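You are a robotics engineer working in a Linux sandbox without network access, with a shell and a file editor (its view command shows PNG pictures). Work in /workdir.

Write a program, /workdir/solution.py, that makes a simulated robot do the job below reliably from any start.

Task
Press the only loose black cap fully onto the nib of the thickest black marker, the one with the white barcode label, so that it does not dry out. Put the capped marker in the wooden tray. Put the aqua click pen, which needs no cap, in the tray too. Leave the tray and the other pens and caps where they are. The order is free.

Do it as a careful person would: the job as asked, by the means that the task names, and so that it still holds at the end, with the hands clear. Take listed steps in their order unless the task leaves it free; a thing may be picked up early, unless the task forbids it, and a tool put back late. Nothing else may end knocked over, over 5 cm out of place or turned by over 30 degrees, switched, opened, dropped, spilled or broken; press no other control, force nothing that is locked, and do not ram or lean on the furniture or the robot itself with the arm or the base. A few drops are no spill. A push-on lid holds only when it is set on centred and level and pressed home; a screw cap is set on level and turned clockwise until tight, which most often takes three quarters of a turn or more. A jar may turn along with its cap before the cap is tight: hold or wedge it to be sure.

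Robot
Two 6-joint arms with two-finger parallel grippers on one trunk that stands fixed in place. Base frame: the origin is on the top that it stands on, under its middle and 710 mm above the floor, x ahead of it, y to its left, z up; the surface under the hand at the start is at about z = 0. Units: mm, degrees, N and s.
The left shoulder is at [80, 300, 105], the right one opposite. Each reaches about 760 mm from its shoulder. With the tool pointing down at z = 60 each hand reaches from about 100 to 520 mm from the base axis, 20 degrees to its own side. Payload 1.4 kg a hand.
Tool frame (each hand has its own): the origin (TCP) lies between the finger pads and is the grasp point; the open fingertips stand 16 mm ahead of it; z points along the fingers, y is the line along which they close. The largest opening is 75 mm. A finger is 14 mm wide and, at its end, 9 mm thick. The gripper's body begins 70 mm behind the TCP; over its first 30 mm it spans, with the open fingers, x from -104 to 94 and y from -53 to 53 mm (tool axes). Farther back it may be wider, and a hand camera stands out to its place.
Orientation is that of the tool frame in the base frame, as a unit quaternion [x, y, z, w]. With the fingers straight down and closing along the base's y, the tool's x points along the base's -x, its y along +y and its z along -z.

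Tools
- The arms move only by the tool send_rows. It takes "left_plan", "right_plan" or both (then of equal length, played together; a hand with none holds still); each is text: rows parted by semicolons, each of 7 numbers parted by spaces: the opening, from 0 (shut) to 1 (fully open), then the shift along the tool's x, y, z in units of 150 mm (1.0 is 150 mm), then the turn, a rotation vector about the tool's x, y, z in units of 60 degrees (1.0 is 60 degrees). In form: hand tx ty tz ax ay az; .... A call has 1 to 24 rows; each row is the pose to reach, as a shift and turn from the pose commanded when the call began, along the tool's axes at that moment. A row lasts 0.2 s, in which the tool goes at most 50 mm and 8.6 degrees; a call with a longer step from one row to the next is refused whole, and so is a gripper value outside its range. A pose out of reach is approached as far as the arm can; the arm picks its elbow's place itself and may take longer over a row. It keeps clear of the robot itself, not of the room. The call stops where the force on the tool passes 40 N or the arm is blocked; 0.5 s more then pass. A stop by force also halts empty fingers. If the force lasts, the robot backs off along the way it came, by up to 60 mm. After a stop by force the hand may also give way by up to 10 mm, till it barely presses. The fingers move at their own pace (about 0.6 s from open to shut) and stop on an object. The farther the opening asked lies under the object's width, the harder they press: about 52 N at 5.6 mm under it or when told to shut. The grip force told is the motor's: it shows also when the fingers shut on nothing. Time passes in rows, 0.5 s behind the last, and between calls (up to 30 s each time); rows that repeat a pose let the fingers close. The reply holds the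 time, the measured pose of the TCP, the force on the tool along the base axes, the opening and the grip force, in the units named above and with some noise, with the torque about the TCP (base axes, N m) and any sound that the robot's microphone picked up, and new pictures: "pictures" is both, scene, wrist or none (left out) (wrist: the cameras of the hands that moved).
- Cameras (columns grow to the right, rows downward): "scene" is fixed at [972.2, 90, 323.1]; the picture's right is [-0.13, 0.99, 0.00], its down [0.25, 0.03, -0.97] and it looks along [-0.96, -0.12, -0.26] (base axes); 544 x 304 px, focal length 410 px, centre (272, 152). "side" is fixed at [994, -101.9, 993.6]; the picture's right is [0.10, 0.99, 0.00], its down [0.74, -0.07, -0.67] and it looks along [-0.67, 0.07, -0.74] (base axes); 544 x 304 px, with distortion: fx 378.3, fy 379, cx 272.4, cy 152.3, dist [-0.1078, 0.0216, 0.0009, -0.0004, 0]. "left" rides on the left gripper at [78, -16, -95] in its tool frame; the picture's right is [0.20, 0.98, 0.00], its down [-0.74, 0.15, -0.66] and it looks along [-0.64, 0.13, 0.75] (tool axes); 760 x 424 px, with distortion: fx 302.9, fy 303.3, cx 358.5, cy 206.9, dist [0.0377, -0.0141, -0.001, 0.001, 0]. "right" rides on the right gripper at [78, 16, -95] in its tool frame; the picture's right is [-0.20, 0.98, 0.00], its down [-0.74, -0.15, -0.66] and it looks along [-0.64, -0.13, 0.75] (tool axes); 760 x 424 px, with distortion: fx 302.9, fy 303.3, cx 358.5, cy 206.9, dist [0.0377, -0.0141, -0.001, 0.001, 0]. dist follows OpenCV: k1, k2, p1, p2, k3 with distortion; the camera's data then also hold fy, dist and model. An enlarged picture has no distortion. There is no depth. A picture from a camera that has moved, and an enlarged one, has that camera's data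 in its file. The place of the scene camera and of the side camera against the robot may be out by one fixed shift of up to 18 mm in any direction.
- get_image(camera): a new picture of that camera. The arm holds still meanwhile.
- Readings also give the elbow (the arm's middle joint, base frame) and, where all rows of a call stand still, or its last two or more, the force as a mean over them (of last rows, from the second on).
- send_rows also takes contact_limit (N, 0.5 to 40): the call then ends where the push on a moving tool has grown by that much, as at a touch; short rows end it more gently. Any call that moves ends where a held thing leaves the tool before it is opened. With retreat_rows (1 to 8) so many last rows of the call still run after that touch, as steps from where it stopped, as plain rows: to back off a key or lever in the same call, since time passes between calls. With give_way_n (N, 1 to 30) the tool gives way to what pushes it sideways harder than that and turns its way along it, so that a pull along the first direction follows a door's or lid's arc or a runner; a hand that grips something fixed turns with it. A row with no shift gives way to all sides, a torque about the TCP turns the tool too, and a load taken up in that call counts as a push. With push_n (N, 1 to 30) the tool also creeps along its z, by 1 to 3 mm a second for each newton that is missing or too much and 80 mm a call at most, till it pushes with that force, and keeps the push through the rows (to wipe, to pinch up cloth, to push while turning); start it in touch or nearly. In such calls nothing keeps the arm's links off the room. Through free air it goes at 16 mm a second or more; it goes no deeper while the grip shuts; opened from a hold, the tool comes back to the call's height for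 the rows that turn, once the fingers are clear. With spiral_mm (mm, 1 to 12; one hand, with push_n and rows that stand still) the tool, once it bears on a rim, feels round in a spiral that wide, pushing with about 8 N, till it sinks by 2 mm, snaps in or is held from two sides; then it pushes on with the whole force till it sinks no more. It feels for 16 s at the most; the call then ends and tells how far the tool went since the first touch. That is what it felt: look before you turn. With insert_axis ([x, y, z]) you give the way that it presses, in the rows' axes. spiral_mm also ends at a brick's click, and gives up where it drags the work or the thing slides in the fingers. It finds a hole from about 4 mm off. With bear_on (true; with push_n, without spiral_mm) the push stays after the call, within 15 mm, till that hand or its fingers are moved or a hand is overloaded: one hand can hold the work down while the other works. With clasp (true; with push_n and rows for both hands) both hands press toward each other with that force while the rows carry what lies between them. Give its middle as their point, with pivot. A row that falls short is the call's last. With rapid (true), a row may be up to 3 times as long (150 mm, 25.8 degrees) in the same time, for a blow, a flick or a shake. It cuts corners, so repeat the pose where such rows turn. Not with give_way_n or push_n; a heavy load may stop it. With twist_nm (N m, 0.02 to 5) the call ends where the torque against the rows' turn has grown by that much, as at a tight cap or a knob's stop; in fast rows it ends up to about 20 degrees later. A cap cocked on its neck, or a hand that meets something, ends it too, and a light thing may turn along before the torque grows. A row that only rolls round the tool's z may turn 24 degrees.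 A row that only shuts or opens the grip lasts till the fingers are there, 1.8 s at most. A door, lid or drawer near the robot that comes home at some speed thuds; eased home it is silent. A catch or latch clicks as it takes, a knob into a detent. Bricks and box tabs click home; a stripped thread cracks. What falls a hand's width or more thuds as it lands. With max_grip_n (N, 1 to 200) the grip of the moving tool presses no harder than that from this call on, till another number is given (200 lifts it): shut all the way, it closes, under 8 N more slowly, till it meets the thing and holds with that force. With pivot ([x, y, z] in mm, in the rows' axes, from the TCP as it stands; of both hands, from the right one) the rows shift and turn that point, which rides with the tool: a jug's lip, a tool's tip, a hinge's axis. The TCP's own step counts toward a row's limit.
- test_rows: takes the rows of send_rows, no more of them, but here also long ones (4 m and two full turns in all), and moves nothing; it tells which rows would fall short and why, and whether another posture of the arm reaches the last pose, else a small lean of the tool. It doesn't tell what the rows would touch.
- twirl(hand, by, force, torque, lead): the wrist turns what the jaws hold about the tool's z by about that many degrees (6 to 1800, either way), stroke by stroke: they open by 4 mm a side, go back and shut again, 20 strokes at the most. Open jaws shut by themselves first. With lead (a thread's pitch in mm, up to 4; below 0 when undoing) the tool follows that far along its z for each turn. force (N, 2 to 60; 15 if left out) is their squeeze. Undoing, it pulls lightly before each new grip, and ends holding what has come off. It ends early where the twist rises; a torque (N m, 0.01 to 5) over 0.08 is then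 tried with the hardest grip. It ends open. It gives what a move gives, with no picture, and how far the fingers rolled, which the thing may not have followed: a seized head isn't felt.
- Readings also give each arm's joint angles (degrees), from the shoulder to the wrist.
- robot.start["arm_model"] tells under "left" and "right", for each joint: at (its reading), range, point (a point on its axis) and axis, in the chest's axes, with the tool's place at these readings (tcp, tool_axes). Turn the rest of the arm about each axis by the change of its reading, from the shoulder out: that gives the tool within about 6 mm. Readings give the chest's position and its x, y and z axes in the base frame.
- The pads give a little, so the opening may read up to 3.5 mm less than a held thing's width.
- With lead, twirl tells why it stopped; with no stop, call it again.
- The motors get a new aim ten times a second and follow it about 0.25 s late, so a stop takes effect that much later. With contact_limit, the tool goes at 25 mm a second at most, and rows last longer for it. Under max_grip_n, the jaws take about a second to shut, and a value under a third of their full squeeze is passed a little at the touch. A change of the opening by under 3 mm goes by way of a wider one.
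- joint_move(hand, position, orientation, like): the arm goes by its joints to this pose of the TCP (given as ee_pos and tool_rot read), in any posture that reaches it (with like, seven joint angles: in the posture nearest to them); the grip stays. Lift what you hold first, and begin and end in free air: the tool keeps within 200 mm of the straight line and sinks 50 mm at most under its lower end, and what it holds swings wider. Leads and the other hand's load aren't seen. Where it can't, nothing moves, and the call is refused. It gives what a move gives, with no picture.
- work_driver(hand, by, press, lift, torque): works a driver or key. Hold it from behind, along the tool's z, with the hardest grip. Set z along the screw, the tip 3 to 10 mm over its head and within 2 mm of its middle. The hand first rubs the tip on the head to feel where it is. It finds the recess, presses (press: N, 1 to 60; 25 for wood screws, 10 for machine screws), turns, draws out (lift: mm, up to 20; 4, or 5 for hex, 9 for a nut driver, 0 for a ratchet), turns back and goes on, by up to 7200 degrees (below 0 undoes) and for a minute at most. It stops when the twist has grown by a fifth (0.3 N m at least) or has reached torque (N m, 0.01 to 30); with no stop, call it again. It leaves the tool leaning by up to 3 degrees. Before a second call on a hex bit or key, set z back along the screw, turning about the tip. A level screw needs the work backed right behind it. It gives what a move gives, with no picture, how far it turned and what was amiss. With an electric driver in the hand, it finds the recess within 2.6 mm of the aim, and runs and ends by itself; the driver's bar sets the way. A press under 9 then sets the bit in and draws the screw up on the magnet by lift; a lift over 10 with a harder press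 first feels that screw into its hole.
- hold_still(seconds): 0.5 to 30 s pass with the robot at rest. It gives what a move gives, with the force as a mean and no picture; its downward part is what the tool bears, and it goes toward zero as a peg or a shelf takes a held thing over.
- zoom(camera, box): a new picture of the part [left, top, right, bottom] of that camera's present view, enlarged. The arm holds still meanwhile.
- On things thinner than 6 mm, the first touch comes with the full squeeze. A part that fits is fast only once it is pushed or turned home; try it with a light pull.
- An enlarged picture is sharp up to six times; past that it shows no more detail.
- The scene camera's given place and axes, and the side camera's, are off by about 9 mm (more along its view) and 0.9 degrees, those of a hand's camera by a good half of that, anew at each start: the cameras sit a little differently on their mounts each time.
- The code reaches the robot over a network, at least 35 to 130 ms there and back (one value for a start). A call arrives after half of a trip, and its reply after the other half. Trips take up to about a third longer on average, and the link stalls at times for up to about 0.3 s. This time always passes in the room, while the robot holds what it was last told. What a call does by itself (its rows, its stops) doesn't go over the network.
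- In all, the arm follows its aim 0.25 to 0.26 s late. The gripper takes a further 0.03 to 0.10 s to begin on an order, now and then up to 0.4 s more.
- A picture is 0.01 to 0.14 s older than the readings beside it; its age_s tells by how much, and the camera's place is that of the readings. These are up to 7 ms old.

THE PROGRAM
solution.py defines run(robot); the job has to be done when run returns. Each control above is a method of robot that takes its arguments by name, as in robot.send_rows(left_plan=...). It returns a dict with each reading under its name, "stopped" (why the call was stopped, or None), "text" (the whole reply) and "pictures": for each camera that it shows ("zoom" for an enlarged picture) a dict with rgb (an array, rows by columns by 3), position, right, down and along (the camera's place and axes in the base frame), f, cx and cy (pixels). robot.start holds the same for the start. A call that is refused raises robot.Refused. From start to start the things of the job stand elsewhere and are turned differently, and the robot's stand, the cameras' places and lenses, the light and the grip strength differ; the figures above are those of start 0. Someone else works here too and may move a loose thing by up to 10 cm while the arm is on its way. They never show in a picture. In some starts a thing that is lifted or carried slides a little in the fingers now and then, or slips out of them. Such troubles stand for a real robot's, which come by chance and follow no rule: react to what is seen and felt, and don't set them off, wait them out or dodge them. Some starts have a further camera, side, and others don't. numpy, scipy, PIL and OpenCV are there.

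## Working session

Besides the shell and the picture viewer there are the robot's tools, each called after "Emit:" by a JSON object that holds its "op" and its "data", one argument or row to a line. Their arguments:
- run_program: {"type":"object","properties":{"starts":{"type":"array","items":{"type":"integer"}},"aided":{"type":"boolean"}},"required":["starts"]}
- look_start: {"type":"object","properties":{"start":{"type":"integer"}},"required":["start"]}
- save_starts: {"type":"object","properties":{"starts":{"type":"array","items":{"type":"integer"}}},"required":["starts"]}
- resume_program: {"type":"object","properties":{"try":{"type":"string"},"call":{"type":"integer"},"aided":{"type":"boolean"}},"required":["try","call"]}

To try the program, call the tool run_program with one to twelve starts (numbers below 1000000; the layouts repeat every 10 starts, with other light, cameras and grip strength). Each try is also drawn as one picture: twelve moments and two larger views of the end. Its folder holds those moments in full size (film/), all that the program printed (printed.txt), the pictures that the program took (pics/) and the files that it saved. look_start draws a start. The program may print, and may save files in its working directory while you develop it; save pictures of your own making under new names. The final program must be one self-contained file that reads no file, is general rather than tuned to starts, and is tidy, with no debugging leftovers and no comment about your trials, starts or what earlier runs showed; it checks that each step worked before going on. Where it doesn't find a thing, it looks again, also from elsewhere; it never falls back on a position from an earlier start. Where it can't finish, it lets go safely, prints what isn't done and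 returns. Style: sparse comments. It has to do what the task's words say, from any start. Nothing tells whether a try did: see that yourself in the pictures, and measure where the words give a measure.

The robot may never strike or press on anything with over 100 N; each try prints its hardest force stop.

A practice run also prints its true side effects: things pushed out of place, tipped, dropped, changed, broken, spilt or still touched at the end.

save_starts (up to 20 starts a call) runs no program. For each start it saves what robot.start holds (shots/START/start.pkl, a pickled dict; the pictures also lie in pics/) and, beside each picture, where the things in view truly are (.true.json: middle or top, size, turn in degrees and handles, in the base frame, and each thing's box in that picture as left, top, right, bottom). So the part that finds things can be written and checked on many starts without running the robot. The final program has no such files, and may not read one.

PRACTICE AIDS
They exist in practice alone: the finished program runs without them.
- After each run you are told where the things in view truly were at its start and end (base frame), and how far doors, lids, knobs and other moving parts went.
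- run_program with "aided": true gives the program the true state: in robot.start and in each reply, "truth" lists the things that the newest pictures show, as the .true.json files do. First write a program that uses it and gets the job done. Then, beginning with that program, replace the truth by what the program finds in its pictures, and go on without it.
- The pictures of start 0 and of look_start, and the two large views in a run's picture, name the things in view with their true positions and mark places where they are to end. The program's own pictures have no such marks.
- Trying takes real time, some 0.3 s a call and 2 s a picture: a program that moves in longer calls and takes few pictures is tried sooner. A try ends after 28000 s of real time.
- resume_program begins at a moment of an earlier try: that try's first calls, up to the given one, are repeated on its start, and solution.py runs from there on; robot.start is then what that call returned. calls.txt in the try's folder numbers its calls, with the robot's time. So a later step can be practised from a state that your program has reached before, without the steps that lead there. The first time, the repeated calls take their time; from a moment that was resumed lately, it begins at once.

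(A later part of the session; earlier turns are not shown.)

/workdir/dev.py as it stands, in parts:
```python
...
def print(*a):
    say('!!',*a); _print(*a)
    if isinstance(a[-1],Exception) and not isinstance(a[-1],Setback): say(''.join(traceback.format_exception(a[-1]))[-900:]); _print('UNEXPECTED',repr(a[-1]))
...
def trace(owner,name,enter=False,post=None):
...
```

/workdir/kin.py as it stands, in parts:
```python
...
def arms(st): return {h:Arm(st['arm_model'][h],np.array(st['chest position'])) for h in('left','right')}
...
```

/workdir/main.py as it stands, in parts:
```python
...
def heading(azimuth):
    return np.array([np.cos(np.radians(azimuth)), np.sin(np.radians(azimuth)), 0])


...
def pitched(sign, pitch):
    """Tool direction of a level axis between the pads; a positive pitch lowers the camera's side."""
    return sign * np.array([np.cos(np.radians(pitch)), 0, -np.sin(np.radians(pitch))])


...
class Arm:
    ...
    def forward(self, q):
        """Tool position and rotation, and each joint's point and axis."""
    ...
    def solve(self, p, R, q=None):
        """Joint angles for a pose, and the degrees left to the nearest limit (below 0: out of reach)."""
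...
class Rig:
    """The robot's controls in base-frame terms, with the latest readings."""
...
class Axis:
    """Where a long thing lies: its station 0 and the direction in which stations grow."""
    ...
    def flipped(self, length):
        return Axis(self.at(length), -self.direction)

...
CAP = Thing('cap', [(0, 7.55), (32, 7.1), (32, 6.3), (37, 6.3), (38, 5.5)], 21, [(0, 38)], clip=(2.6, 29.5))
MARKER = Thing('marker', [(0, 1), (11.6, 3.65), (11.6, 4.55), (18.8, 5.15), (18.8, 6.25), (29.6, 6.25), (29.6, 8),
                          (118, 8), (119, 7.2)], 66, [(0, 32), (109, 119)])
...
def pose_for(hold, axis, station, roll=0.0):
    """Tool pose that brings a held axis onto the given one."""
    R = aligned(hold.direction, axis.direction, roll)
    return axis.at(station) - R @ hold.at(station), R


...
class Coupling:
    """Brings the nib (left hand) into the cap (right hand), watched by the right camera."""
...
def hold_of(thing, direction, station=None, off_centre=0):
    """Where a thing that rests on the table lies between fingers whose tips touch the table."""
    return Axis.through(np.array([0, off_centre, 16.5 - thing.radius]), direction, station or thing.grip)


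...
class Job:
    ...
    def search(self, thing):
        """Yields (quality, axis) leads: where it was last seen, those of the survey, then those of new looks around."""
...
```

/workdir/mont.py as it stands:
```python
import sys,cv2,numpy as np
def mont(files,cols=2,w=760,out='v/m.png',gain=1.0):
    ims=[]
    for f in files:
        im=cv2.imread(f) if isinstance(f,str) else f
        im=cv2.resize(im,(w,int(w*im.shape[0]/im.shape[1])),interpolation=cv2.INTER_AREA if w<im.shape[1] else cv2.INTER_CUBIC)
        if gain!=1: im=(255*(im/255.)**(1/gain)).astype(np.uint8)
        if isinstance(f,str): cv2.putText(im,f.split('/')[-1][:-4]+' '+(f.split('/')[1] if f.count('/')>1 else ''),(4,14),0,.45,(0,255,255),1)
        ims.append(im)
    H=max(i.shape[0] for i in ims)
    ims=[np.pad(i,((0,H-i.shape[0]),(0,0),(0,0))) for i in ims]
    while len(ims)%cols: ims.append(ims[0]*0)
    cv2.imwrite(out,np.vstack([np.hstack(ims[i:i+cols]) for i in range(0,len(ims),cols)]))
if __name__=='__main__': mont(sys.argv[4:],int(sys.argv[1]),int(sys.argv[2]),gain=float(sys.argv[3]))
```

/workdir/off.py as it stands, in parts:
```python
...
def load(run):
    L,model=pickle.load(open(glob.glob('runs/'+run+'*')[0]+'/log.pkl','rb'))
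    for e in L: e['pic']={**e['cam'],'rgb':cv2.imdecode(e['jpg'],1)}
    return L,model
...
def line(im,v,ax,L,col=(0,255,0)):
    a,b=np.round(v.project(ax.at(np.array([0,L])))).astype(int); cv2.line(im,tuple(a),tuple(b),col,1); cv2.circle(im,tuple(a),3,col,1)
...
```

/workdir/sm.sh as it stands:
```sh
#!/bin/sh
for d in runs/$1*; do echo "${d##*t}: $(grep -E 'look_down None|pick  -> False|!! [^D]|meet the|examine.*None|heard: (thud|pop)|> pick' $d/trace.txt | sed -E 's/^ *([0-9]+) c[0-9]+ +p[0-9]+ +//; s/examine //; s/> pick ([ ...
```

Emit:
{"op": "run_program", "data": {
  "starts": [96,97,98,99,100,102,104,105,121,131,153,163]
}}

```text
start 96: the program ran to its end; ended at 341 s after 193 calls; force stops 0; side effects: none; picture: runs/046_start96/film.png
truly, at the start (base frame, mm): thick black marker middle [180.0, 169.0, 8.0], turned -180.0 degrees; wooden pen tray middle [391.0, -208.0, 12.0], turned 14.0 degrees; aqua click pen middle [460.0, 64.0, 5.0], turned -160.0 degrees; black brush pen middle [373.0, 284.0, 5.0], turned -98.0 degrees; black double marker middle [367.0, 272.0, 5.0], turned -99.0 degrees; pen holder middle [477.0, 376.0, 51.0], turned -83.0 degrees; peach gel pen middle [346.0, 265.0, 5.0], turned -99.0 degrees; black sign pen middle [357.0, 239.0, 5.0], turned -99.0 degrees; grey twin-tip pen middle [337.0, 256.0, 4.0], turned -100.0 degrees; olive gel pen middle [333.0, 329.0, 4.0], turned -94.0 degrees; long double marker cap middle [302.0, 283.0, 6.0], turned 81.0 degrees; grey rollerball pen middle [334.0, 365.0, 5.0], turned -92.0 degrees; phone stand middle [452.0, -423.0, 37.0], turned -114.0 degrees; frosted gel pen middle [300.0, 181.0, 4.0], turned -97.0 degrees; long red twin marker cap middle [362.0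, 134.0, 5.0], turned -88.0 degrees; long grey twin marker cap middle [363.0, 127.0, 12.0], turned -88.0 degrees
truly, at the end (base frame, mm): thick black marker middle [388.0, -193.0, 13.0], turned 103.0 degrees; wooden pen tray middle [391.0, -208.0, 12.0], turned 14.0 degrees; aqua click pen middle [392.0, -226.0, 10.0], turned 103.0 degrees; long double marker cap middle [302.0, 283.0, 6.0], turned 81.0 degrees; grey twin-tip pen middle [337.0, 256.0, 4.0], turned -100.0 degrees; peach gel pen middle [346.0, 265.0, 5.0], turned -99.0 degrees; thick marker cap middle [340.0, -203.0, 14.0], turned -78.0 degrees; black sign pen middle [357.0, 239.0, 5.0], turned -99.0 degrees; black double marker middle [367.0, 272.0, 5.0], turned -99.0 degrees; olive gel pen middle [333.0, 329.0, 4.0], turned -94.0 degrees; black brush pen middle [373.0, 284.0, 5.0], turned -98.0 degrees; frosted gel pen middle [300.0, 181.0, 4.0], turned -97.0 degrees; grey rollerball pen middle [334.0, 365.0, 5.0], turned -92.0 degrees; white gel pen middle [286.0, 156.0, 4.0], turned -90.0 degrees; black charcoal pencil middle [308.0, 141.0, 4.0], turned -88.0 degrees; grey twin marker middle [324.0, 126.0, 11.0], turned -88.0 degrees
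truly, parts that move: broad pen nib turns from 0 (shut) to 2 (open) degrees: 0 at the start, 0 to 0 on the way, 0 at the end; pen button slides from 0 (shut) to 5 (open) mm: -0 at the start, -0 to -0 on the way, -0 at the end; pen tip slides from 0 (shut) to 4 (open) mm: 0 at the start, 0 to 0 on the way, 0 at the end
Done: the capped marker and the aqua pen lie in the tray.

start 97: the program ran to its end; ended at 337 s after 195 calls; force stops 0; side effects: none; picture: runs/046_start97/film.png
truly, at the start (base frame, mm): thick black marker middle [180.0, 169.0, 8.0], turned -180.0 degrees; wooden pen tray middle [293.0, -252.0, 12.0], turned -123.0 degrees; aqua click pen middle [460.0, 64.0, 5.0], turned -160.0 degrees; black brush pen middle [373.0, 284.0, 5.0], turned -98.0 degrees; black double marker middle [367.0, 272.0, 5.0], turned -99.0 degrees; peach gel pen middle [346.0, 265.0, 5.0], turned -99.0 degrees; pen holder middle [477.0, 376.0, 51.0], turned -83.0 degrees; black sign pen middle [357.0, 239.0, 5.0], turned -99.0 degrees; grey twin-tip pen middle [337.0, 256.0, 4.0], turned -100.0 degrees; olive gel pen middle [333.0, 329.0, 4.0], turned -94.0 degrees; long double marker cap middle [302.0, 283.0, 6.0], turned 81.0 degrees; grey rollerball pen middle [334.0, 365.0, 5.0], turned -92.0 degrees; phone stand middle [452.0, -423.0, 37.0], turned -114.0 degrees; white gel pen cap middle [340.0, 156.0, 4.0], turned -90.0 degrees; frosted gel pen middle [300.0, 181.0, 4.0], turned -97.0 degrees; charcoal pencil guard middle [369.0, 143.0, 4.0], turned -88.0 degrees
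truly, at the end (base frame, mm): thick black marker middle [279.0, -237.0, 14.0], turned -33.0 degrees; wooden pen tray middle [288.0, -249.0, 12.0], turned -123.0 degrees; aqua click pen middle [302.0, -259.0, 10.0], turned 147.0 degrees; long double marker cap middle [302.0, 283.0, 6.0], turned 81.0 degrees; grey twin-tip pen middle [337.0, 256.0, 4.0], turned -100.0 degrees; peach gel pen middle [346.0, 265.0, 5.0], turned -99.0 degrees; thick marker cap middle [306.0, -196.0, 14.0], turned -32.0 degrees; black sign pen middle [357.0, 239.0, 5.0], turned -99.0 degrees; pen button middle [332.0, -213.0, 9.0], slid to -0.0 (shut 0.0, open 5.0); black double marker middle [367.0, 272.0, 5.0], turned -99.0 degrees; olive gel pen middle [333.0, 329.0, 4.0], turned -94.0 degrees; black brush pen middle [373.0, 284.0, 5.0], turned -98.0 degrees; frosted gel pen middle [300.0, 181.0, 4.0], turned -97.0 degrees; grey rollerball pen middle [334.0, 365.0, 5.0], turned -92.0 degrees; white gel pen middle [286.0, 156.0, 4.0], turned -90.0 degrees; white gel pen cap middle [340.0, 156.0, 4.0], turned -90.0 degrees
truly, parts that move: left table drawer slides from 0 (shut) to 280 (open) mm: 0 at the start, 0 to 0 on the way, 0 at the end; broad pen nib turns from 0 (shut) to 2 (open) degrees: 0 at the start, 0 to 0 on the way, 0 at the end; pen button slides from 0 (shut) to 5 (open) mm: -0 at the start, -0 to -0 on the way, -0 at the end; pen tip slides from 0 (shut) to 4 (open) mm: 0 at the start, 0 to 0 on the way, 0 at the end
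Done: the capped marker and the aqua pen lie in the tray.

start 98: the program ran to its end; ended at 366 s after 204 calls; force stops 0; side effects: none; picture: runs/046_start98/film.png
truly, at the start (base frame, mm): thick black marker middle [180.0, 169.0, 8.0], turned -180.0 degrees; wooden pen tray middle [425.0, -163.0, 12.0], turned -156.0 degrees; aqua click pen middle [460.0, 64.0, 5.0], turned -160.0 degrees; black brush pen middle [373.0, 284.0, 5.0], turned -98.0 degrees; black double marker middle [367.0, 272.0, 5.0], turned -99.0 degrees; pen holder middle [477.0, 376.0, 51.0], turned -83.0 degrees; peach gel pen middle [346.0, 265.0, 5.0], turned -99.0 degrees; black sign pen middle [357.0, 239.0, 5.0], turned -99.0 degrees; grey twin-tip pen middle [337.0, 256.0, 4.0], turned -100.0 degrees; olive gel pen middle [333.0, 329.0, 4.0], turned -94.0 degrees; long double marker cap middle [302.0, 283.0, 6.0], turned 81.0 degrees; grey rollerball pen middle [334.0, 365.0, 5.0], turned -92.0 degrees; phone stand middle [452.0, -423.0, 37.0], turned -114.0 degrees; charcoal pencil guard middle [369.0, 143.0, 4.0], turned -88.0 degrees; frosted gel pen middle [300.0, 181.0, 4.0], turned -97.0 degrees; long red twin marker cap middle [362.0, 134.0, 5.0], turned -88.0 degrees
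truly, at the end (base frame, mm): thick black marker middle [416.0, -148.0, 13.0], turned -67.0 degrees; wooden pen tray middle [425.0, -163.0, 12.0], turned -156.0 degrees; aqua click pen middle [430.0, -180.0, 10.0], turned 113.0 degrees; long double marker cap middle [302.0, 283.0, 6.0], turned 81.0 degrees; grey twin-tip pen middle [337.0, 256.0, 4.0], turned -100.0 degrees; peach gel pen middle [346.0, 265.0, 5.0], turned -99.0 degrees; black sign pen middle [357.0, 239.0, 5.0], turned -99.0 degrees; black double marker middle [367.0, 272.0, 5.0], turned -99.0 degrees; olive gel pen middle [333.0, 329.0, 4.0], turned -94.0 degrees; black brush pen middle [373.0, 284.0, 5.0], turned -98.0 degrees; frosted gel pen middle [300.0, 181.0, 4.0], turned -97.0 degrees; grey rollerball pen middle [334.0, 365.0, 5.0], turned -92.0 degrees; white gel pen middle [286.0, 156.0, 4.0], turned -90.0 degrees; thick marker cap middle [371.0, -168.0, 14.0], turned -67.0 degrees; black charcoal pencil middle [308.0, 141.0, 4.0], turned -88.0 degrees; grey twin marker middle [324.0, 126.0, 11.0], turned -88.0 degrees
truly, parts that move: broad pen nib turns from 0 (shut) to 2 (open) degrees: 0 at the start, 0 to 0 on the way, 0 at the end; pen button slides from 0 (shut) to 5 (open) mm: -0 at the start, -0 to -0 on the way, -0 at the end; pen tip slides from 0 (shut) to 4 (open) mm: 0 at the start, 0 to 0 on the way, 0 at the end
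Done: the capped marker and the aqua pen lie in the tray.

start 99: the program ran to its end; ended at 334 s after 188 calls; force stops 0; side effects: none; picture: runs/046_start99/film.png
truly, at the start (base frame, mm): thick black marker middle [180.0, 169.0, 8.0], turned -180.0 degrees; wooden pen tray middle [428.0, -146.0, 12.0], turned -10.0 degrees; aqua click pen middle [460.0, 64.0, 5.0], turned -160.0 degrees; black brush pen middle [373.0, 284.0, 5.0], turned -98.0 degrees; black double marker middle [367.0, 272.0, 5.0], turned -99.0 degrees; pen holder middle [477.0, 376.0, 51.0], turned -83.0 degrees; peach gel pen middle [346.0, 265.0, 5.0], turned -99.0 degrees; black sign pen middle [357.0, 239.0, 5.0], turned -99.0 degrees; grey twin-tip pen middle [337.0, 256.0, 4.0], turned -100.0 degrees; olive gel pen middle [333.0, 329.0, 4.0], turned -94.0 degrees; long double marker cap middle [302.0, 283.0, 6.0], turned 81.0 degrees; grey rollerball pen middle [334.0, 365.0, 5.0], turned -92.0 degrees; phone stand middle [452.0, -423.0, 37.0], turned -114.0 degrees; frosted gel pen middle [300.0, 181.0, 4.0], turned -97.0 degrees; charcoal pencil guard middle [369.0, 143.0, 4.0], turned -88.0 degrees; long red twin marker cap middle [362.0, 134.0, 5.0], turned -88.0 degrees
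truly, at the end (base frame, mm): thick black marker middle [430.0, -164.0, 14.0], turned 80.0 degrees; wooden pen tray middle [428.0, -146.0, 12.0], turned -10.0 degrees; aqua click pen middle [426.0, -128.0, 11.0], turned 79.0 degrees; long double marker cap middle [302.0, 283.0, 6.0], turned 81.0 degrees; grey twin-tip pen middle [337.0, 256.0, 4.0], turned -100.0 degrees; peach gel pen middle [346.0, 265.0, 5.0], turned -99.0 degrees; black sign pen middle [357.0, 239.0, 5.0], turned -99.0 degrees; black double marker middle [367.0, 272.0, 5.0], turned -99.0 degrees; olive gel pen middle [333.0, 329.0, 4.0], turned -94.0 degrees; black brush pen middle [373.0, 284.0, 5.0], turned -98.0 degrees; frosted gel pen middle [300.0, 181.0, 4.0], turned -97.0 degrees; grey rollerball pen middle [334.0, 365.0, 5.0], turned -92.0 degrees; white gel pen middle [286.0, 156.0, 4.0], turned -90.0 degrees; black charcoal pencil middle [308.0, 141.0, 4.0], turned -88.0 degrees; thick marker cap middle [382.0, -155.0, 14.0], turned -100.0 degrees; grey twin marker middle [324.0, 126.0, 11.0], turned -88.0 degrees
truly, parts that move: broad pen nib turns from 0 (shut) to 2 (open) degrees: 0 at the start, 0 to 0 on the way, 0 at the end; pen button slides from 0 (shut) to 5 (open) mm: -0 at the start, -0 to -0 on the way, -0 at the end; pen tip slides from 0 (shut) to 4 (open) mm: 0 at the start, 0 to 0 on the way, 0 at the end
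Done: the capped marker and the aqua pen lie in the tray.

start 100: the program ran to its end; ended at 403 s after 221 calls; force stops 0; side effects: none; picture: runs/046_start100/film.png
truly, at the start (base frame, mm): thick black marker middle [180.0, 169.0, 8.0], turned -180.0 degrees; wooden pen tray middle [220.0, -214.0, 12.0], turned 99.0 degrees; aqua click pen middle [460.0, 64.0, 5.0], turned -160.0 degrees; black brush pen middle [373.0, 284.0, 5.0], turned -98.0 degrees; black double marker middle [367.0, 272.0, 5.0], turned -99.0 degrees; pen holder middle [477.0, 376.0, 51.0], turned -83.0 degrees; peach gel pen middle [346.0, 265.0, 5.0], turned -99.0 degrees; black sign pen middle [357.0, 239.0, 5.0], turned -99.0 degrees; grey twin-tip pen middle [337.0, 256.0, 4.0], turned -100.0 degrees; olive gel pen middle [333.0, 329.0, 4.0], turned -94.0 degrees; long double marker cap middle [302.0, 283.0, 6.0], turned 81.0 degrees; grey rollerball pen middle [334.0, 365.0, 5.0], turned -92.0 degrees; phone stand middle [452.0, -423.0, 37.0], turned -114.0 degrees; white gel pen cap middle [340.0, 156.0, 4.0], turned -90.0 degrees; charcoal pencil guard middle [369.0, 143.0, 4.0], turned -88.0 degrees; frosted gel pen middle [300.0, 181.0, 4.0], turned -97.0 degrees
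truly, at the end (base frame, mm): thick black marker middle [201.0, -206.0, 13.0], turned 10.0 degrees; wooden pen tray middle [220.0, -214.0, 12.0], turned 99.0 degrees; aqua click pen middle [238.0, -209.0, 10.0], turned 9.0 degrees; long double marker cap middle [302.0, 283.0, 6.0], turned 81.0 degrees; pen button middle [247.0, -264.0, 9.0], slid to -0.0 (shut 0.0, open 5.0); grey twin-tip pen middle [337.0, 256.0, 4.0], turned -100.0 degrees; peach gel pen middle [346.0, 265.0, 5.0], turned -99.0 degrees; thick marker cap middle [210.0, -254.0, 14.0], turned 10.0 degrees; black sign pen middle [357.0, 239.0, 5.0], turned -99.0 degrees; black double marker middle [367.0, 272.0, 5.0], turned -99.0 degrees; olive gel pen middle [333.0, 329.0, 4.0], turned -94.0 degrees; black brush pen middle [373.0, 284.0, 5.0], turned -98.0 degrees; frosted gel pen middle [300.0, 181.0, 4.0], turned -97.0 degrees; grey rollerball pen middle [334.0, 365.0, 5.0], turned -92.0 degrees; white gel pen middle [286.0, 156.0, 4.0], turned -90.0 degrees; pen tip middle [230.0, -157.0, 10.0], slid to 0.0 (shut 0.0, open 4.0)
truly, parts that move: broad pen nib turns from 0 (shut) to 2 (open) degrees: 0 at the start, 0 to 0 on the way, 0 at the end; pen tip slides from 0 (shut) to 4 (open) mm: 0 at the start, 0 to 0 on the way, 0 at the end; pen button slides from 0 (shut) to 5 (open) mm: -0 at the start, -0 to -0 on the way, -0 at the end
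Done: the capped marker and the aqua pen lie in the tray.

start 102: the program ran to its end; ended at 340 s after 193 calls; force stops 0; side effects: none; picture: runs/046_start102/film.png
truly, at the start (base frame, mm): thick black marker middle [180.0, 169.0, 8.0], turned -180.0 degrees; wooden pen tray middle [260.0, -250.0, 12.0], turned -73.0 degrees; aqua click pen middle [460.0, 64.0, 5.0], turned -160.0 degrees; black brush pen middle [373.0, 284.0, 5.0], turned -98.0 degrees; black double marker middle [367.0, 272.0, 5.0], turned -99.0 degrees; pen holder middle [477.0, 376.0, 51.0], turned -83.0 degrees; peach gel pen middle [346.0, 265.0, 5.0], turned -99.0 degrees; black sign pen middle [357.0, 239.0, 5.0], turned -99.0 degrees; grey twin-tip pen middle [337.0, 256.0, 4.0], turned -100.0 degrees; olive gel pen middle [333.0, 329.0, 4.0], turned -94.0 degrees; grey rollerball pen middle [334.0, 365.0, 5.0], turned -92.0 degrees; phone stand middle [452.0, -423.0, 37.0], turned -114.0 degrees; white gel pen cap middle [340.0, 156.0, 4.0], turned -90.0 degrees; frosted gel pen middle [300.0, 181.0, 4.0], turned -97.0 degrees; long red twin marker cap middle [362.0, 134.0, 5.0], turned -88.0 degrees; long grey twin marker cap middle [363.0, 127.0, 12.0], turned -88.0 degrees
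truly, at the end (base frame, mm): thick black marker middle [236.0, -259.0, 14.0], turned -162.0 degrees; wooden pen tray middle [250.0, -252.0, 12.0], turned -73.0 degrees; aqua click pen middle [266.0, -248.0, 10.0], turned 18.0 degrees; pen button middle [283.0, -302.0, 9.0], slid to -0.0 (shut 0.0, open 5.0); thick marker cap middle [251.0, -305.0, 14.0], turned -162.0 degrees; grey twin-tip pen middle [337.0, 256.0, 4.0], turned -100.0 degrees; peach gel pen middle [346.0, 265.0, 5.0], turned -99.0 degrees; black sign pen middle [357.0, 239.0, 5.0], turned -99.0 degrees; black double marker middle [367.0, 272.0, 5.0], turned -99.0 degrees; olive gel pen middle [333.0, 329.0, 4.0], turned -94.0 degrees; black brush pen middle [373.0, 284.0, 5.0], turned -98.0 degrees; frosted gel pen middle [300.0, 181.0, 4.0], turned -97.0 degrees; grey rollerball pen middle [334.0, 365.0, 5.0], turned -92.0 degrees; white gel pen middle [286.0, 156.0, 4.0], turned -90.0 degrees; white gel pen cap middle [340.0, 156.0, 4.0], turned -90.0 degrees; black charcoal pencil middle [308.0, 141.0, 4.0], turned -88.0 degrees
truly, parts that move: broad pen nib turns from 0 (shut) to 2 (open) degrees: 0 at the start, 0 to 0 on the way, 0 at the end; pen button slides from 0 (shut) to 5 (open) mm: -0 at the start, -0 to -0 on the way, -0 at the end; pen tip slides from 0 (shut) to 4 (open) mm: 0 at the start, 0 to 0 on the way, 0 at the end
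Done: the capped marker and the aqua pen lie in the tray.

start 104: the program ran to its end; ended at 305 s after 174 calls; force stops 0; side effects: none; picture: runs/046_start104/film.png
truly, at the start (base frame, mm): thick black marker middle [180.0, 119.0, 8.0], turned -180.0 degrees; wooden pen tray middle [256.0, -290.0, 12.0], turned 112.0 degrees; aqua click pen middle [460.0, 14.0, 5.0], turned -160.0 degrees; pen holder middle [477.0, 326.0, 51.0], turned -83.0 degrees; black brush pen middle [373.0, 234.0, 5.0], turned -98.0 degrees; grey rollerball pen middle [334.0, 315.0, 5.0], turned -92.0 degrees; olive gel pen middle [333.0, 279.0, 4.0], turned -94.0 degrees; black double marker middle [367.0, 222.0, 5.0], turned -99.0 degrees; peach gel pen middle [346.0, 215.0, 5.0], turned -99.0 degrees; grey twin-tip pen middle [337.0, 206.0, 4.0], turned -100.0 degrees; long double marker cap middle [302.0, 233.0, 6.0], turned 81.0 degrees; black sign pen middle [357.0, 189.0, 5.0], turned -99.0 degrees; phone stand middle [452.0, -473.0, 37.0], turned -114.0 degrees; frosted gel pen middle [300.0, 131.0, 4.0], turned -97.0 degrees; charcoal pencil guard middle [369.0, 93.0, 4.0], turned -88.0 degrees; long red twin marker cap middle [362.0, 84.0, 5.0], turned -88.0 degrees
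truly, at the end (base frame, mm): thick black marker middle [215.0, -298.0, 14.0], turned 22.0 degrees; wooden pen tray middle [250.0, -292.0, 12.0], turned 112.0 degrees; aqua click pen middle [268.0, -288.0, 10.0], turned 22.0 degrees; long double marker cap middle [302.0, 233.0, 6.0], turned 81.0 degrees; olive gel pen middle [333.0, 279.0, 4.0], turned -94.0 degrees; pen button middle [289.0, -340.0, 9.0], slid to -0.0 (shut 0.0, open 5.0); peach gel pen middle [346.0, 215.0, 5.0], turned -99.0 degrees; grey twin-tip pen middle [337.0, 206.0, 4.0], turned -100.0 degrees; thick marker cap middle [234.0, -343.0, 13.0], turned -158.0 degrees; black double marker middle [367.0, 222.0, 5.0], turned -99.0 degrees; black brush pen middle [373.0, 234.0, 5.0], turned -98.0 degrees; black sign pen middle [357.0, 189.0, 5.0], turned -99.0 degrees; frosted gel pen middle [300.0, 131.0, 4.0], turned -97.0 degrees; white gel pen middle [286.0, 106.0, 4.0], turned -90.0 degrees; pen holder middle [477.0, 326.0, 51.0], turned -83.0 degrees; white gel pen cap middle [340.0, 106.0, 4.0], turned -90.0 degrees
truly, parts that move: broad pen nib turns from 0 (shut) to 2 (open) degrees: 0 at the start, 0 to 0 on the way, 0 at the end; pen button slides from 0 (shut) to 5 (open) mm: -0 at the start, -0 to -0 on the way, -0 at the end
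Done: the capped marker and the aqua pen lie in the tray.

start 105: the program ran to its end; ended at 458 s after 259 calls; force stops 0; side effects: none; picture: runs/046_start105/film.png
truly, at the start (base frame, mm): thick black marker middle [180.0, 169.0, 8.0], turned -180.0 degrees; wooden pen tray middle [368.0, -218.0, 12.0], turned 110.0 degrees; aqua click pen middle [460.0, 64.0, 5.0], turned -160.0 degrees; black brush pen middle [373.0, 284.0, 5.0], turned -98.0 degrees; black double marker middle [367.0, 272.0, 5.0], turned -99.0 degrees; pen holder middle [477.0, 376.0, 51.0], turned -83.0 degrees; peach gel pen middle [346.0, 265.0, 5.0], turned -99.0 degrees; black sign pen middle [357.0, 239.0, 5.0], turned -99.0 degrees; grey twin-tip pen middle [337.0, 256.0, 4.0], turned -100.0 degrees; olive gel pen middle [333.0, 329.0, 4.0], turned -94.0 degrees; long double marker cap middle [302.0, 283.0, 6.0], turned 81.0 degrees; grey rollerball pen middle [334.0, 365.0, 5.0], turned -92.0 degrees; phone stand middle [452.0, -423.0, 37.0], turned -114.0 degrees; frosted gel pen middle [300.0, 181.0, 4.0], turned -97.0 degrees; charcoal pencil guard middle [369.0, 143.0, 4.0], turned -88.0 degrees; long red twin marker cap middle [362.0, 134.0, 5.0], turned -88.0 degrees
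truly, at the end (base frame, mm): thick black marker middle [351.0, -224.0, 13.0], turned -161.0 degrees; wooden pen tray middle [368.0, -218.0, 12.0], turned 110.0 degrees; aqua click pen middle [383.0, -204.0, 11.0], turned 19.0 degrees; long double marker cap middle [302.0, 283.0, 6.0], turned 81.0 degrees; grey twin-tip pen middle [337.0, 256.0, 4.0], turned -100.0 degrees; peach gel pen middle [346.0, 265.0, 5.0], turned -99.0 degrees; thick marker cap middle [368.0, -270.0, 13.0], turned 19.0 degrees; black sign pen middle [357.0, 239.0, 5.0], turned -99.0 degrees; black double marker middle [367.0, 272.0, 5.0], turned -99.0 degrees; olive gel pen middle [333.0, 329.0, 4.0], turned -94.0 degrees; black brush pen middle [373.0, 284.0, 5.0], turned -98.0 degrees; frosted gel pen middle [300.0, 181.0, 4.0], turned -97.0 degrees; grey rollerball pen middle [334.0, 365.0, 5.0], turned -92.0 degrees; pen button middle [401.0, -257.0, 10.0], slid to -0.0 (shut 0.0, open 5.0); white gel pen middle [286.0, 156.0, 4.0], turned -90.0 degrees; black charcoal pencil middle [308.0, 141.0, 4.0], turned -88.0 degrees
truly, parts that move: broad pen nib turns from 0 (shut) to 2 (open) degrees: 0 at the start, 0 to 0 on the way, 0 at the end; pen button slides from 0 (shut) to 5 (open) mm: -0 at the start, -0 to -0 on the way, -0 at the end; pen tip slides from 0 (shut) to 4 (open) mm: 0 at the start, 0 to 0 on the way, 0 at the end
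Setback: the cap slipped from the right hand
Done: the capped marker and the aqua pen lie in the tray.

start 121: the program ran to its end; ended at 380 s after 206 calls; force stops 0; side effects: none; picture: runs/046_start121/film.png
truly, at the start (base frame, mm): thick black marker middle [180.0, 219.0, 8.0], turned -180.0 degrees; wooden pen tray middle [239.0, -195.0, 12.0], turned 136.0 degrees; aqua click pen middle [460.0, 114.0, 5.0], turned -160.0 degrees; black double marker middle [367.0, 322.0, 5.0], turned -99.0 degrees; black brush pen middle [373.0, 334.0, 5.0], turned -98.0 degrees; black sign pen middle [357.0, 289.0, 5.0], turned -99.0 degrees; peach gel pen middle [346.0, 315.0, 5.0], turned -99.0 degrees; phone stand middle [452.0, -373.0, 37.0], turned -114.0 degrees; grey twin-tip pen middle [337.0, 306.0, 4.0], turned -100.0 degrees; long double marker cap middle [302.0, 333.0, 6.0], turned 81.0 degrees; charcoal pencil guard middle [369.0, 193.0, 4.0], turned -88.0 degrees; olive gel pen middle [333.0, 379.0, 4.0], turned -94.0 degrees; long grey twin marker cap middle [363.0, 177.0, 12.0], turned -88.0 degrees; long red twin marker cap middle [362.0, 184.0, 5.0], turned -88.0 degrees; pen holder middle [477.0, 426.0, 51.0], turned -83.0 degrees; frosted gel pen middle [300.0, 231.0, 4.0], turned -97.0 degrees
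truly, at the end (base frame, mm): thick black marker middle [229.0, -210.0, 13.0], turned -94.0 degrees; wooden pen tray middle [239.0, -195.0, 12.0], turned 136.0 degrees; aqua click pen middle [248.0, -185.0, 9.0], turned -134.0 degrees; thick marker cap middle [264.0, -244.0, 14.0], turned -133.0 degrees; frosted gel pen middle [300.0, 231.0, 4.0], turned -97.0 degrees; pen button middle [289.0, -224.0, 10.0], slid to -0.0 (shut 0.0, open 5.0); grey twin-tip pen middle [337.0, 306.0, 4.0], turned -100.0 degrees; black sign pen middle [357.0, 289.0, 5.0], turned -99.0 degrees; white gel pen middle [286.0, 206.0, 4.0], turned -90.0 degrees; long double marker cap middle [302.0, 333.0, 6.0], turned 81.0 degrees; peach gel pen middle [346.0, 315.0, 5.0], turned -99.0 degrees; black charcoal pencil middle [308.0, 191.0, 4.0], turned -88.0 degrees; grey twin marker middle [324.0, 176.0, 11.0], turned -88.0 degrees; black double marker middle [367.0, 322.0, 5.0], turned -99.0 degrees; red twin marker middle [323.0, 182.0, 5.0], turned -88.0 degrees; short grey twin marker cap middle [260.0, 174.0, 11.0], turned 92.0 degrees
truly, parts that move: broad pen nib turns from 0 (shut) to 2 (open) degrees: 0 at the start, 0 to 0 on the way, 0 at the end; pen button slides from 0 (shut) to 5 (open) mm: -0 at the start, -0 to -0 on the way, -0 at the end
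Done: the capped marker and the aqua pen lie in the tray.

start 131: the program ran to its end; ended at 374 s after 203 calls; force stops 0; side effects: none; picture: runs/046_start131/film.png
truly, at the start (base frame, mm): thick black marker middle [180.0, 219.0, 8.0], turned -180.0 degrees; wooden pen tray middle [239.0, -195.0, 12.0], turned 136.0 degrees; aqua click pen middle [460.0, 114.0, 5.0], turned -160.0 degrees; black double marker middle [367.0, 322.0, 5.0], turned -99.0 degrees; black brush pen middle [373.0, 334.0, 5.0], turned -98.0 degrees; black sign pen middle [357.0, 289.0, 5.0], turned -99.0 degrees; peach gel pen middle [346.0, 315.0, 5.0], turned -99.0 degrees; phone stand middle [452.0, -373.0, 37.0], turned -114.0 degrees; grey twin-tip pen middle [337.0, 306.0, 4.0], turned -100.0 degrees; charcoal pencil guard middle [369.0, 193.0, 4.0], turned -88.0 degrees; olive gel pen middle [333.0, 379.0, 4.0], turned -94.0 degrees; long grey twin marker cap middle [363.0, 177.0, 12.0], turned -88.0 degrees; long red twin marker cap middle [362.0, 184.0, 5.0], turned -88.0 degrees; pen holder middle [477.0, 426.0, 51.0], turned -83.0 degrees; frosted gel pen middle [300.0, 231.0, 4.0], turned -97.0 degrees; blue gel pen cap middle [350.0, 166.0, 9.0], turned -89.0 degrees
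truly, at the end (base frame, mm): thick black marker middle [225.0, -201.0, 13.0], turned -134.0 degrees; wooden pen tray middle [243.0, -190.0, 12.0], turned 136.0 degrees; aqua click pen middle [246.0, -168.0, 11.0], turned 45.0 degrees; thick marker cap middle [260.0, -235.0, 14.0], turned -134.0 degrees; frosted gel pen middle [300.0, 231.0, 4.0], turned -97.0 degrees; pen button middle [286.0, -207.0, 10.0], slid to -0.0 (shut 0.0, open 5.0); grey twin-tip pen middle [337.0, 306.0, 4.0], turned -100.0 degrees; black sign pen middle [357.0, 289.0, 5.0], turned -99.0 degrees; white gel pen middle [286.0, 206.0, 4.0], turned -90.0 degrees; peach gel pen middle [346.0, 315.0, 5.0], turned -99.0 degrees; black charcoal pencil middle [308.0, 191.0, 4.0], turned -88.0 degrees; grey twin marker middle [324.0, 176.0, 11.0], turned -88.0 degrees; black double marker middle [367.0, 322.0, 5.0], turned -99.0 degrees; red twin marker middle [323.0, 182.0, 5.0], turned -88.0 degrees; short grey twin marker cap middle [260.0, 174.0, 11.0], turned 92.0 degrees; blue gel pen middle [290.0, 164.0, 9.0], turned -89.0 degrees
truly, parts that move: broad pen nib turns from 0 (shut) to 2 (open) degrees: 0 at the start, 0 to 0 on the way, 0 at the end; pen button slides from 0 (shut) to 5 (open) mm: -0 at the start, -0 to -0 on the way, -0 at the end; pen tip slides from 0 (shut) to 4 (open) mm: 0 at the start, 0 to 0 on the way, 0 at the end
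Done: the capped marker and the aqua pen lie in the tray.

start 153: the program ran to its end; ended at 409 s after 220 calls; force stops 0; side effects: none; picture: runs/046_start153/film.png
truly, at the start (base frame, mm): thick black marker middle [130.0, 169.0, 8.0], turned -180.0 degrees; wooden pen tray middle [387.0, -165.0, 12.0], turned -32.0 degrees; aqua click pen middle [410.0, 64.0, 5.0], turned -160.0 degrees; pen holder middle [427.0, 376.0, 51.0], turned -83.0 degrees; black brush pen middle [323.0, 284.0, 5.0], turned -98.0 degrees; black double marker middle [317.0, 272.0, 5.0], turned -99.0 degrees; phone stand middle [402.0, -423.0, 37.0], turned -114.0 degrees; peach gel pen middle [296.0, 265.0, 5.0], turned -99.0 degrees; black sign pen middle [307.0, 239.0, 5.0], turned -99.0 degrees; grey twin-tip pen middle [287.0, 256.0, 4.0], turned -100.0 degrees; olive gel pen middle [283.0, 329.0, 4.0], turned -94.0 degrees; grey rollerball pen middle [284.0, 365.0, 5.0], turned -92.0 degrees; long double marker cap middle [252.0, 283.0, 6.0], turned 81.0 degrees; pen button middle [391.0, 117.0, 4.0], slid to -0.0 (shut 0.0, open 5.0); long grey twin marker cap middle [313.0, 127.0, 12.0], turned -88.0 degrees; frosted gel pen middle [250.0, 181.0, 4.0], turned -97.0 degrees
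truly, at the end (base frame, mm): thick black marker middle [386.0, -181.0, 14.0], turned 58.0 degrees; wooden pen tray middle [387.0, -165.0, 12.0], turned -32.0 degrees; aqua click pen middle [396.0, -149.0, 10.0], turned -122.0 degrees; peach gel pen middle [296.0, 265.0, 5.0], turned -99.0 degrees; black double marker middle [317.0, 272.0, 5.0], turned -99.0 degrees; grey twin-tip pen middle [287.0, 256.0, 4.0], turned -100.0 degrees; black sign pen middle [307.0, 239.0, 5.0], turned -99.0 degrees; black brush pen middle [323.0, 284.0, 5.0], turned -98.0 degrees; long double marker cap middle [252.0, 283.0, 6.0], turned 81.0 degrees; olive gel pen middle [283.0, 329.0, 4.0], turned -94.0 degrees; grey rollerball pen middle [284.0, 365.0, 5.0], turned -92.0 degrees; frosted gel pen middle [250.0, 181.0, 4.0], turned -97.0 degrees; white gel pen cap middle [290.0, 156.0, 4.0], turned -90.0 degrees; thick marker cap middle [344.0, -155.0, 14.0], turned -123.0 degrees; charcoal pencil guard middle [319.0, 143.0, 4.0], turned -88.0 degrees; white gel pen middle [236.0, 156.0, 4.0], turned -90.0 degrees
truly, parts that move: pen button slides from 0 (shut) to 5 (open) mm: -0 at the start, -0 to -0 on the way, -0 at the end; broad pen nib turns from 0 (shut) to 2 (open) degrees: 0 at the start, 0 to 0 on the way, 0 at the end
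Setback: the cap does not hold
Done: the capped marker and the aqua pen lie in the tray.

start 163: the program ran to its end; ended at 411 s after 214 calls; force stops 0; side effects: none; picture: runs/046_start163/film.png
truly, at the start (base frame, mm): thick black marker middle [130.0, 169.0, 8.0], turned -180.0 degrees; wooden pen tray middle [387.0, -165.0, 12.0], turned -32.0 degrees; aqua click pen middle [410.0, 64.0, 5.0], turned -160.0 degrees; pen holder middle [427.0, 376.0, 51.0], turned -83.0 degrees; black brush pen middle [323.0, 284.0, 5.0], turned -98.0 degrees; black double marker middle [317.0, 272.0, 5.0], turned -99.0 degrees; phone stand middle [402.0, -423.0, 37.0], turned -114.0 degrees; peach gel pen middle [296.0, 265.0, 5.0], turned -99.0 degrees; black sign pen middle [307.0, 239.0, 5.0], turned -99.0 degrees; grey twin-tip pen middle [287.0, 256.0, 4.0], turned -100.0 degrees; olive gel pen middle [283.0, 329.0, 4.0], turned -94.0 degrees; grey rollerball pen middle [284.0, 365.0, 5.0], turned -92.0 degrees; long double marker cap middle [252.0, 283.0, 6.0], turned 81.0 degrees; pen button middle [391.0, 117.0, 4.0], slid to -0.0 (shut 0.0, open 5.0); long red twin marker cap middle [312.0, 134.0, 5.0], turned -88.0 degrees; long grey twin marker cap middle [313.0, 127.0, 12.0], turned -88.0 degrees
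truly, at the end (base frame, mm): thick black marker middle [386.0, -182.0, 14.0], turned 57.0 degrees; wooden pen tray middle [389.0, -160.0, 12.0], turned -32.0 degrees; aqua click pen middle [387.0, -136.0, 10.0], turned 57.0 degrees; peach gel pen middle [296.0, 265.0, 5.0], turned -99.0 degrees; black double marker middle [317.0, 272.0, 5.0], turned -99.0 degrees; grey twin-tip pen middle [287.0, 256.0, 4.0], turned -100.0 degrees; black brush pen middle [323.0, 284.0, 5.0], turned -98.0 degrees; black sign pen middle [307.0, 239.0, 5.0], turned -99.0 degrees; long double marker cap middle [252.0, 283.0, 6.0], turned 81.0 degrees; olive gel pen middle [283.0, 329.0, 4.0], turned -94.0 degrees; grey rollerball pen middle [284.0, 365.0, 5.0], turned -92.0 degrees; frosted gel pen middle [250.0, 181.0, 4.0], turned -97.0 degrees; thick marker cap middle [345.0, -156.0, 14.0], turned -123.0 degrees; white gel pen middle [236.0, 156.0, 4.0], turned -90.0 degrees; black charcoal pencil middle [258.0, 141.0, 4.0], turned -88.0 degrees; long grey twin marker cap middle [313.0, 127.0, 12.0], turned -88.0 degrees
truly, parts that move: pen button slides from 0 (shut) to 5 (open) mm: -0 at the start, -0 to -0 on the way, -0 at the end; broad pen nib turns from 0 (shut) to 2 (open) degrees: 0 at the start, 0 to 0 on the way, 0 at the end; pen tip slides from 0 (shut) to 4 (open) mm: 0 at the start, 0 to 0 on the way, 0 at the end
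Done: the capped marker and the aqua pen lie in the tray.
```

```bash
cd /workdir && W=300 ./sm.sh 046; grep -n -B12 -A4 '!! Setback' runs/046_start153/trace.txt | cut -c1-170
```

```text
100: marker:l;gone;MISS;marker:r;marker:l;cap:r;aqua:l;aqua:r;
102: marker:l;cap:r;capped:r;aqua:l;aqua:r;
104: marker:l;cap:r;capped:r;aqua:r;
105: marker:l;gone;MISS;marker:l;MISS;marker:l;marker:l;cap:r;!! the cap slipped from the right hand;cap:r;capped:r;aqua:l;aqua:r;
121: marker:l;gone;MISS;marker:l;cap:r;capped:r;aqua:l;aqua:r;
131: marker:l;cap:r;capped:r;aqua:l;aqua:r;
153: marker:l;marker:l;cap:r;TEXT ['heard: pop'];!! the cap does not hold;capped:r;aqua:r;
163: marker:l;marker:l;cap:r;capped:r;aqua:l;aqua:r;
96: marker:l;cap:r;capped:r;aqua:l;aqua:r;
97: marker:l;cap:r;capped:r;aqua:l;aqua:r;
98: marker:l;gone;MISS;marker None;marker:l;cap:r;capped:r;aqua:l;aqua:r;
99: marker:l;cap:r;capped:r;aqua:l;aqua:r;
95-  214 c93  p23   drive to 32 F2.0: depth 22.7 off [-0.1 -0.5 -2.1] ang 2.1 Fm 7.5 -4.4 gaps 15.1 15.0
96-  218 c94  p23   drive to 22 F2.0: depth 30.2 off [-0.   1.  -0.3] ang 1.6 Fm 2.4 -0.9 gaps 15.1 15.0
97-  220 c95  p23   drive to 32 F2.0: depth 31.5 off [-0.   0.6 -0.8] ang 0.6 Fm 5.9 -3.3 gaps 15.1 15.0
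98-  220 c96  p23   drive to 32 F4.0: depth 33.4 off [-0.   0.1 -0.9] ang 0.3 Fm 7.6 -7.6 gaps 15.1 15.0
99-  221 c97  p23   drive to 32 F6.0: depth 34.4 off [-0.   0.8 -0.5] ang 0.3 Fm 10.0 -6.8 gaps 15.1 15.0
100-  222 c98  p23   drive to 32 F8.0: depth 35.6 off [-0.1  1.  -1.2] ang 0.2 Fm 2.1 -7.0 gaps 15.1 15.0
101-  222 c99  p23    TEXT ['heard: snap']
102-  223 c99  p23   drive to 32 F10.0: depth 36.9 off [-0.   1.1 -0.1] ang 0.2 Fm 10.3 -9.8 gaps 15.1 15.0
103-  225 c100 p23   drive to 30 F0.0: depth 30.7 off [0.  2.  0.7] ang 0.1 Fm -3.5 2.8 gaps 15.1 15.0
104-  227 c101 p23   drive to 30 F-3.0: depth 25.6 off [-0.   1.8  0.3] ang 1.1 Fm -4.2 -0.7 gaps 15.1 15.0
105-  228 c102 p23   drive to 26 F0.0: depth 28.4 off [-0.   2.1  0.4] ang 0.1 Fm 0.8 1.9 gaps 15.1 15.0
106-  228 c103 p23    TEXT ['heard: pop']
107:  233 c104 p23  !! Setback: the cap does not hold
108-  233 c104 p23  > recover the cap does not hold
109-  233 c104 p23  > put_cap_on 
110-  233 c104 p23   capping_line  -> [Ax([215 -60  72] az150 el0) 53]
111-  248 c111 p24   see_cap True Ax([27  1 -1] az-178 el-2)
```

View /workdir/runs/046_start102/film.png

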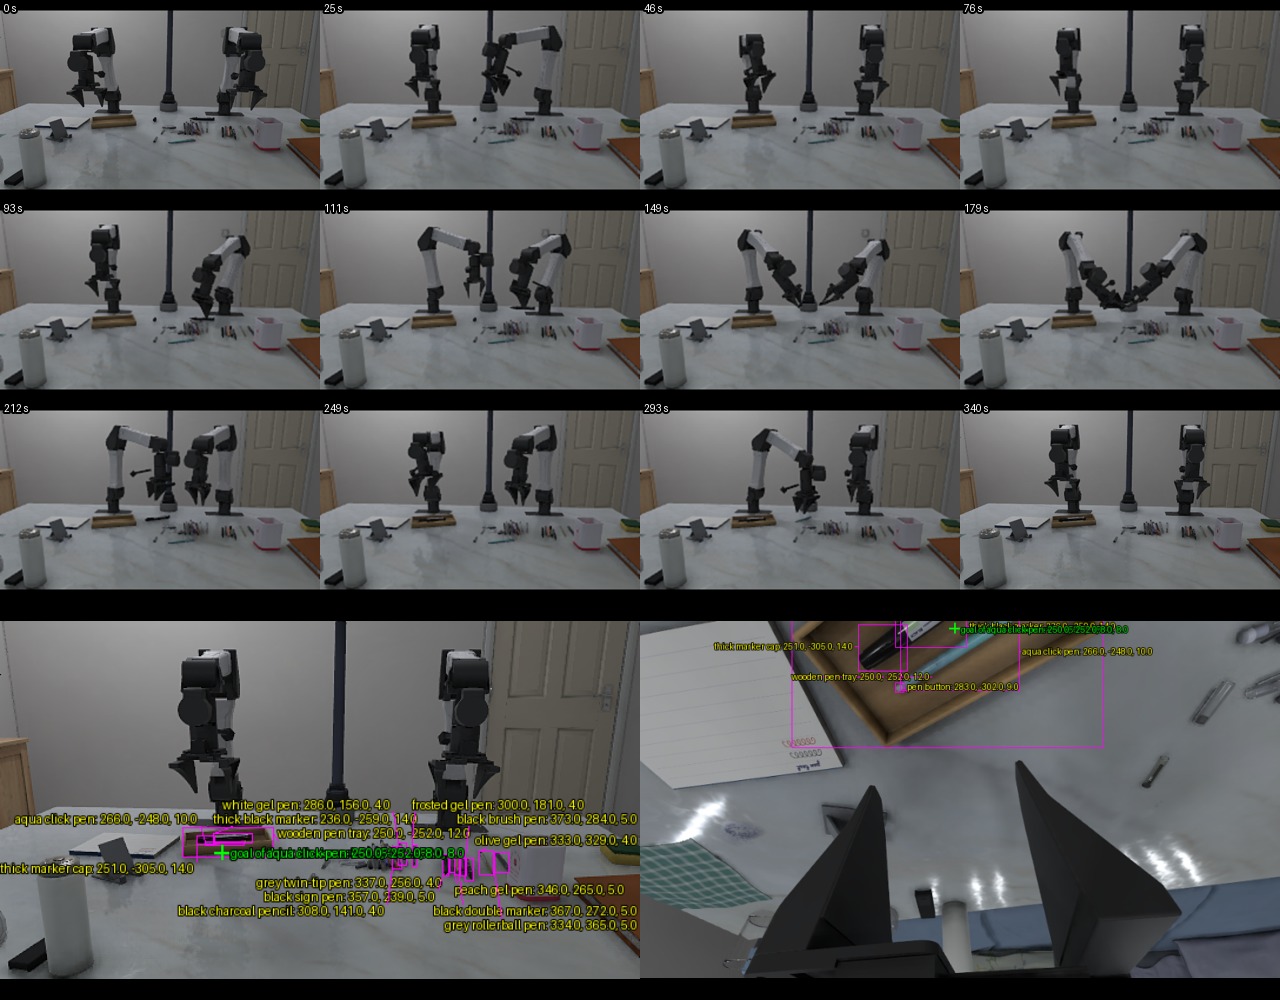

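```bash
cd /workdir && cat > t60.py <<'EOF'
import glob,re,numpy as np
v=[]
for f in sorted(glob.glob('runs/0[2-4]*/trace.txt')):
    L=open(f).read().split('\n')
    for i,l in enumerate(L):
        if 'F-3.0: depth' in l:
            prev=[x for x in L[max(0,i-3):i] if 'F0.0: depth' in x]
            if not prev: continue
            g=lambda s:float(re.search(r'depth (-?[\d.]+)',s).group(1))
            snap=any('snap' in x for x in L[max(0,i-12):i]); pop=[k-i for k in range(i-2,min(i+5,len(L))) if 'heard: pop' in L[k]]
            v.append((round(g(prev[-1])-g(l),1),snap,pop,f[5:-10]))
a=np.array([x[0] for x in v if x[1]]); print(len(a),np.percentile(a,[0,25,50,75,90,97,100]))
for x in sorted(v,key=lambda x:-x[0])[:8]: print(x)
print([x for x in v if not x[1] or x[2]])
from main import *
from off import load
L,model=load('028_start44')
class F: start={**L[0]['state'],'arm_model':model}
rig=Rig(F); line=Axis(np.array([260,-20,72.]),heading(160)); tot=0
for hand,hold,ax in (('left',hold_of(MARKER,pitched(1,12)),line),('right',hold_of(CAP,pitched(-1,-15)),line.flipped(0))):
    arm=rig.arms[hand]; p,R=pose_for(hold,ax,0,45); q=arm.solve(p,R)[0]; pts,axes=arm.forward(q)[2:]
    j=np.cross(axes,line.origin-pts)@line.direction; tot+=np.sum(j*j/Coupling.STIFFNESS)
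print('mm/N',tot)
EOF
python3 t60.py; grep -h -A3 'touch_down' runs/046_start102/trace.txt | grep -E 'touch_down|grip' | tail -12 | cut -c1-120
```

```text
77 [1.4  2.7  3.2  3.5  3.84 4.5  5.1 ]
(5.1, True, [2], '046_start153')
(4.6, True, [], '045_start133')
(4.5, True, [], '026_start53')
(4.5, True, [], '043_start113')
(4.2, True, [], '036_start80')
(4.1, True, [], '045_start89')
(4.0, True, [], '036_start123')
(3.9, True, [], '045_start88')
[(5.1, True, [2], '046_start153')]
mm/N 6.79432370793809
  225 c113 p28    touch_down 3.0 z=18.6 F=[-0.6, -1.0, 1.7]
  226 c114 p28    grip right 0 gap 15.1 f 51
  241 c126 p30   touch_down 5.6 z=21.1 F=[2.1, 0.9, 0.3]
  242 c127 p30   grip right 28 gap 28.1 f 0
  271 c151 p38    touch_down 0.3 z=16.5 F=[-1.2, 1.1, 0.6]
  272 c152 p38    grip left 0 gap 7.8 f 51
  281 c156 p38    touch_down 2.5 z=18.7 F=[-1.2, 1.4, -1.4]
  282 c157 p38    grip left 21 gap 20.6 f 0
  297 c169 p41    touch_down 2.3 z=18.8 F=[-0.1, 0.2, 1.4]
  298 c170 p41    grip right 0 gap 7.5 f 51
  320 c181 p43   touch_down 1.1 z=19.1 F=[-0.7, -0.4, 0.9]
  321 c182 p43   grip right 20 gap 20.7 f 0
```

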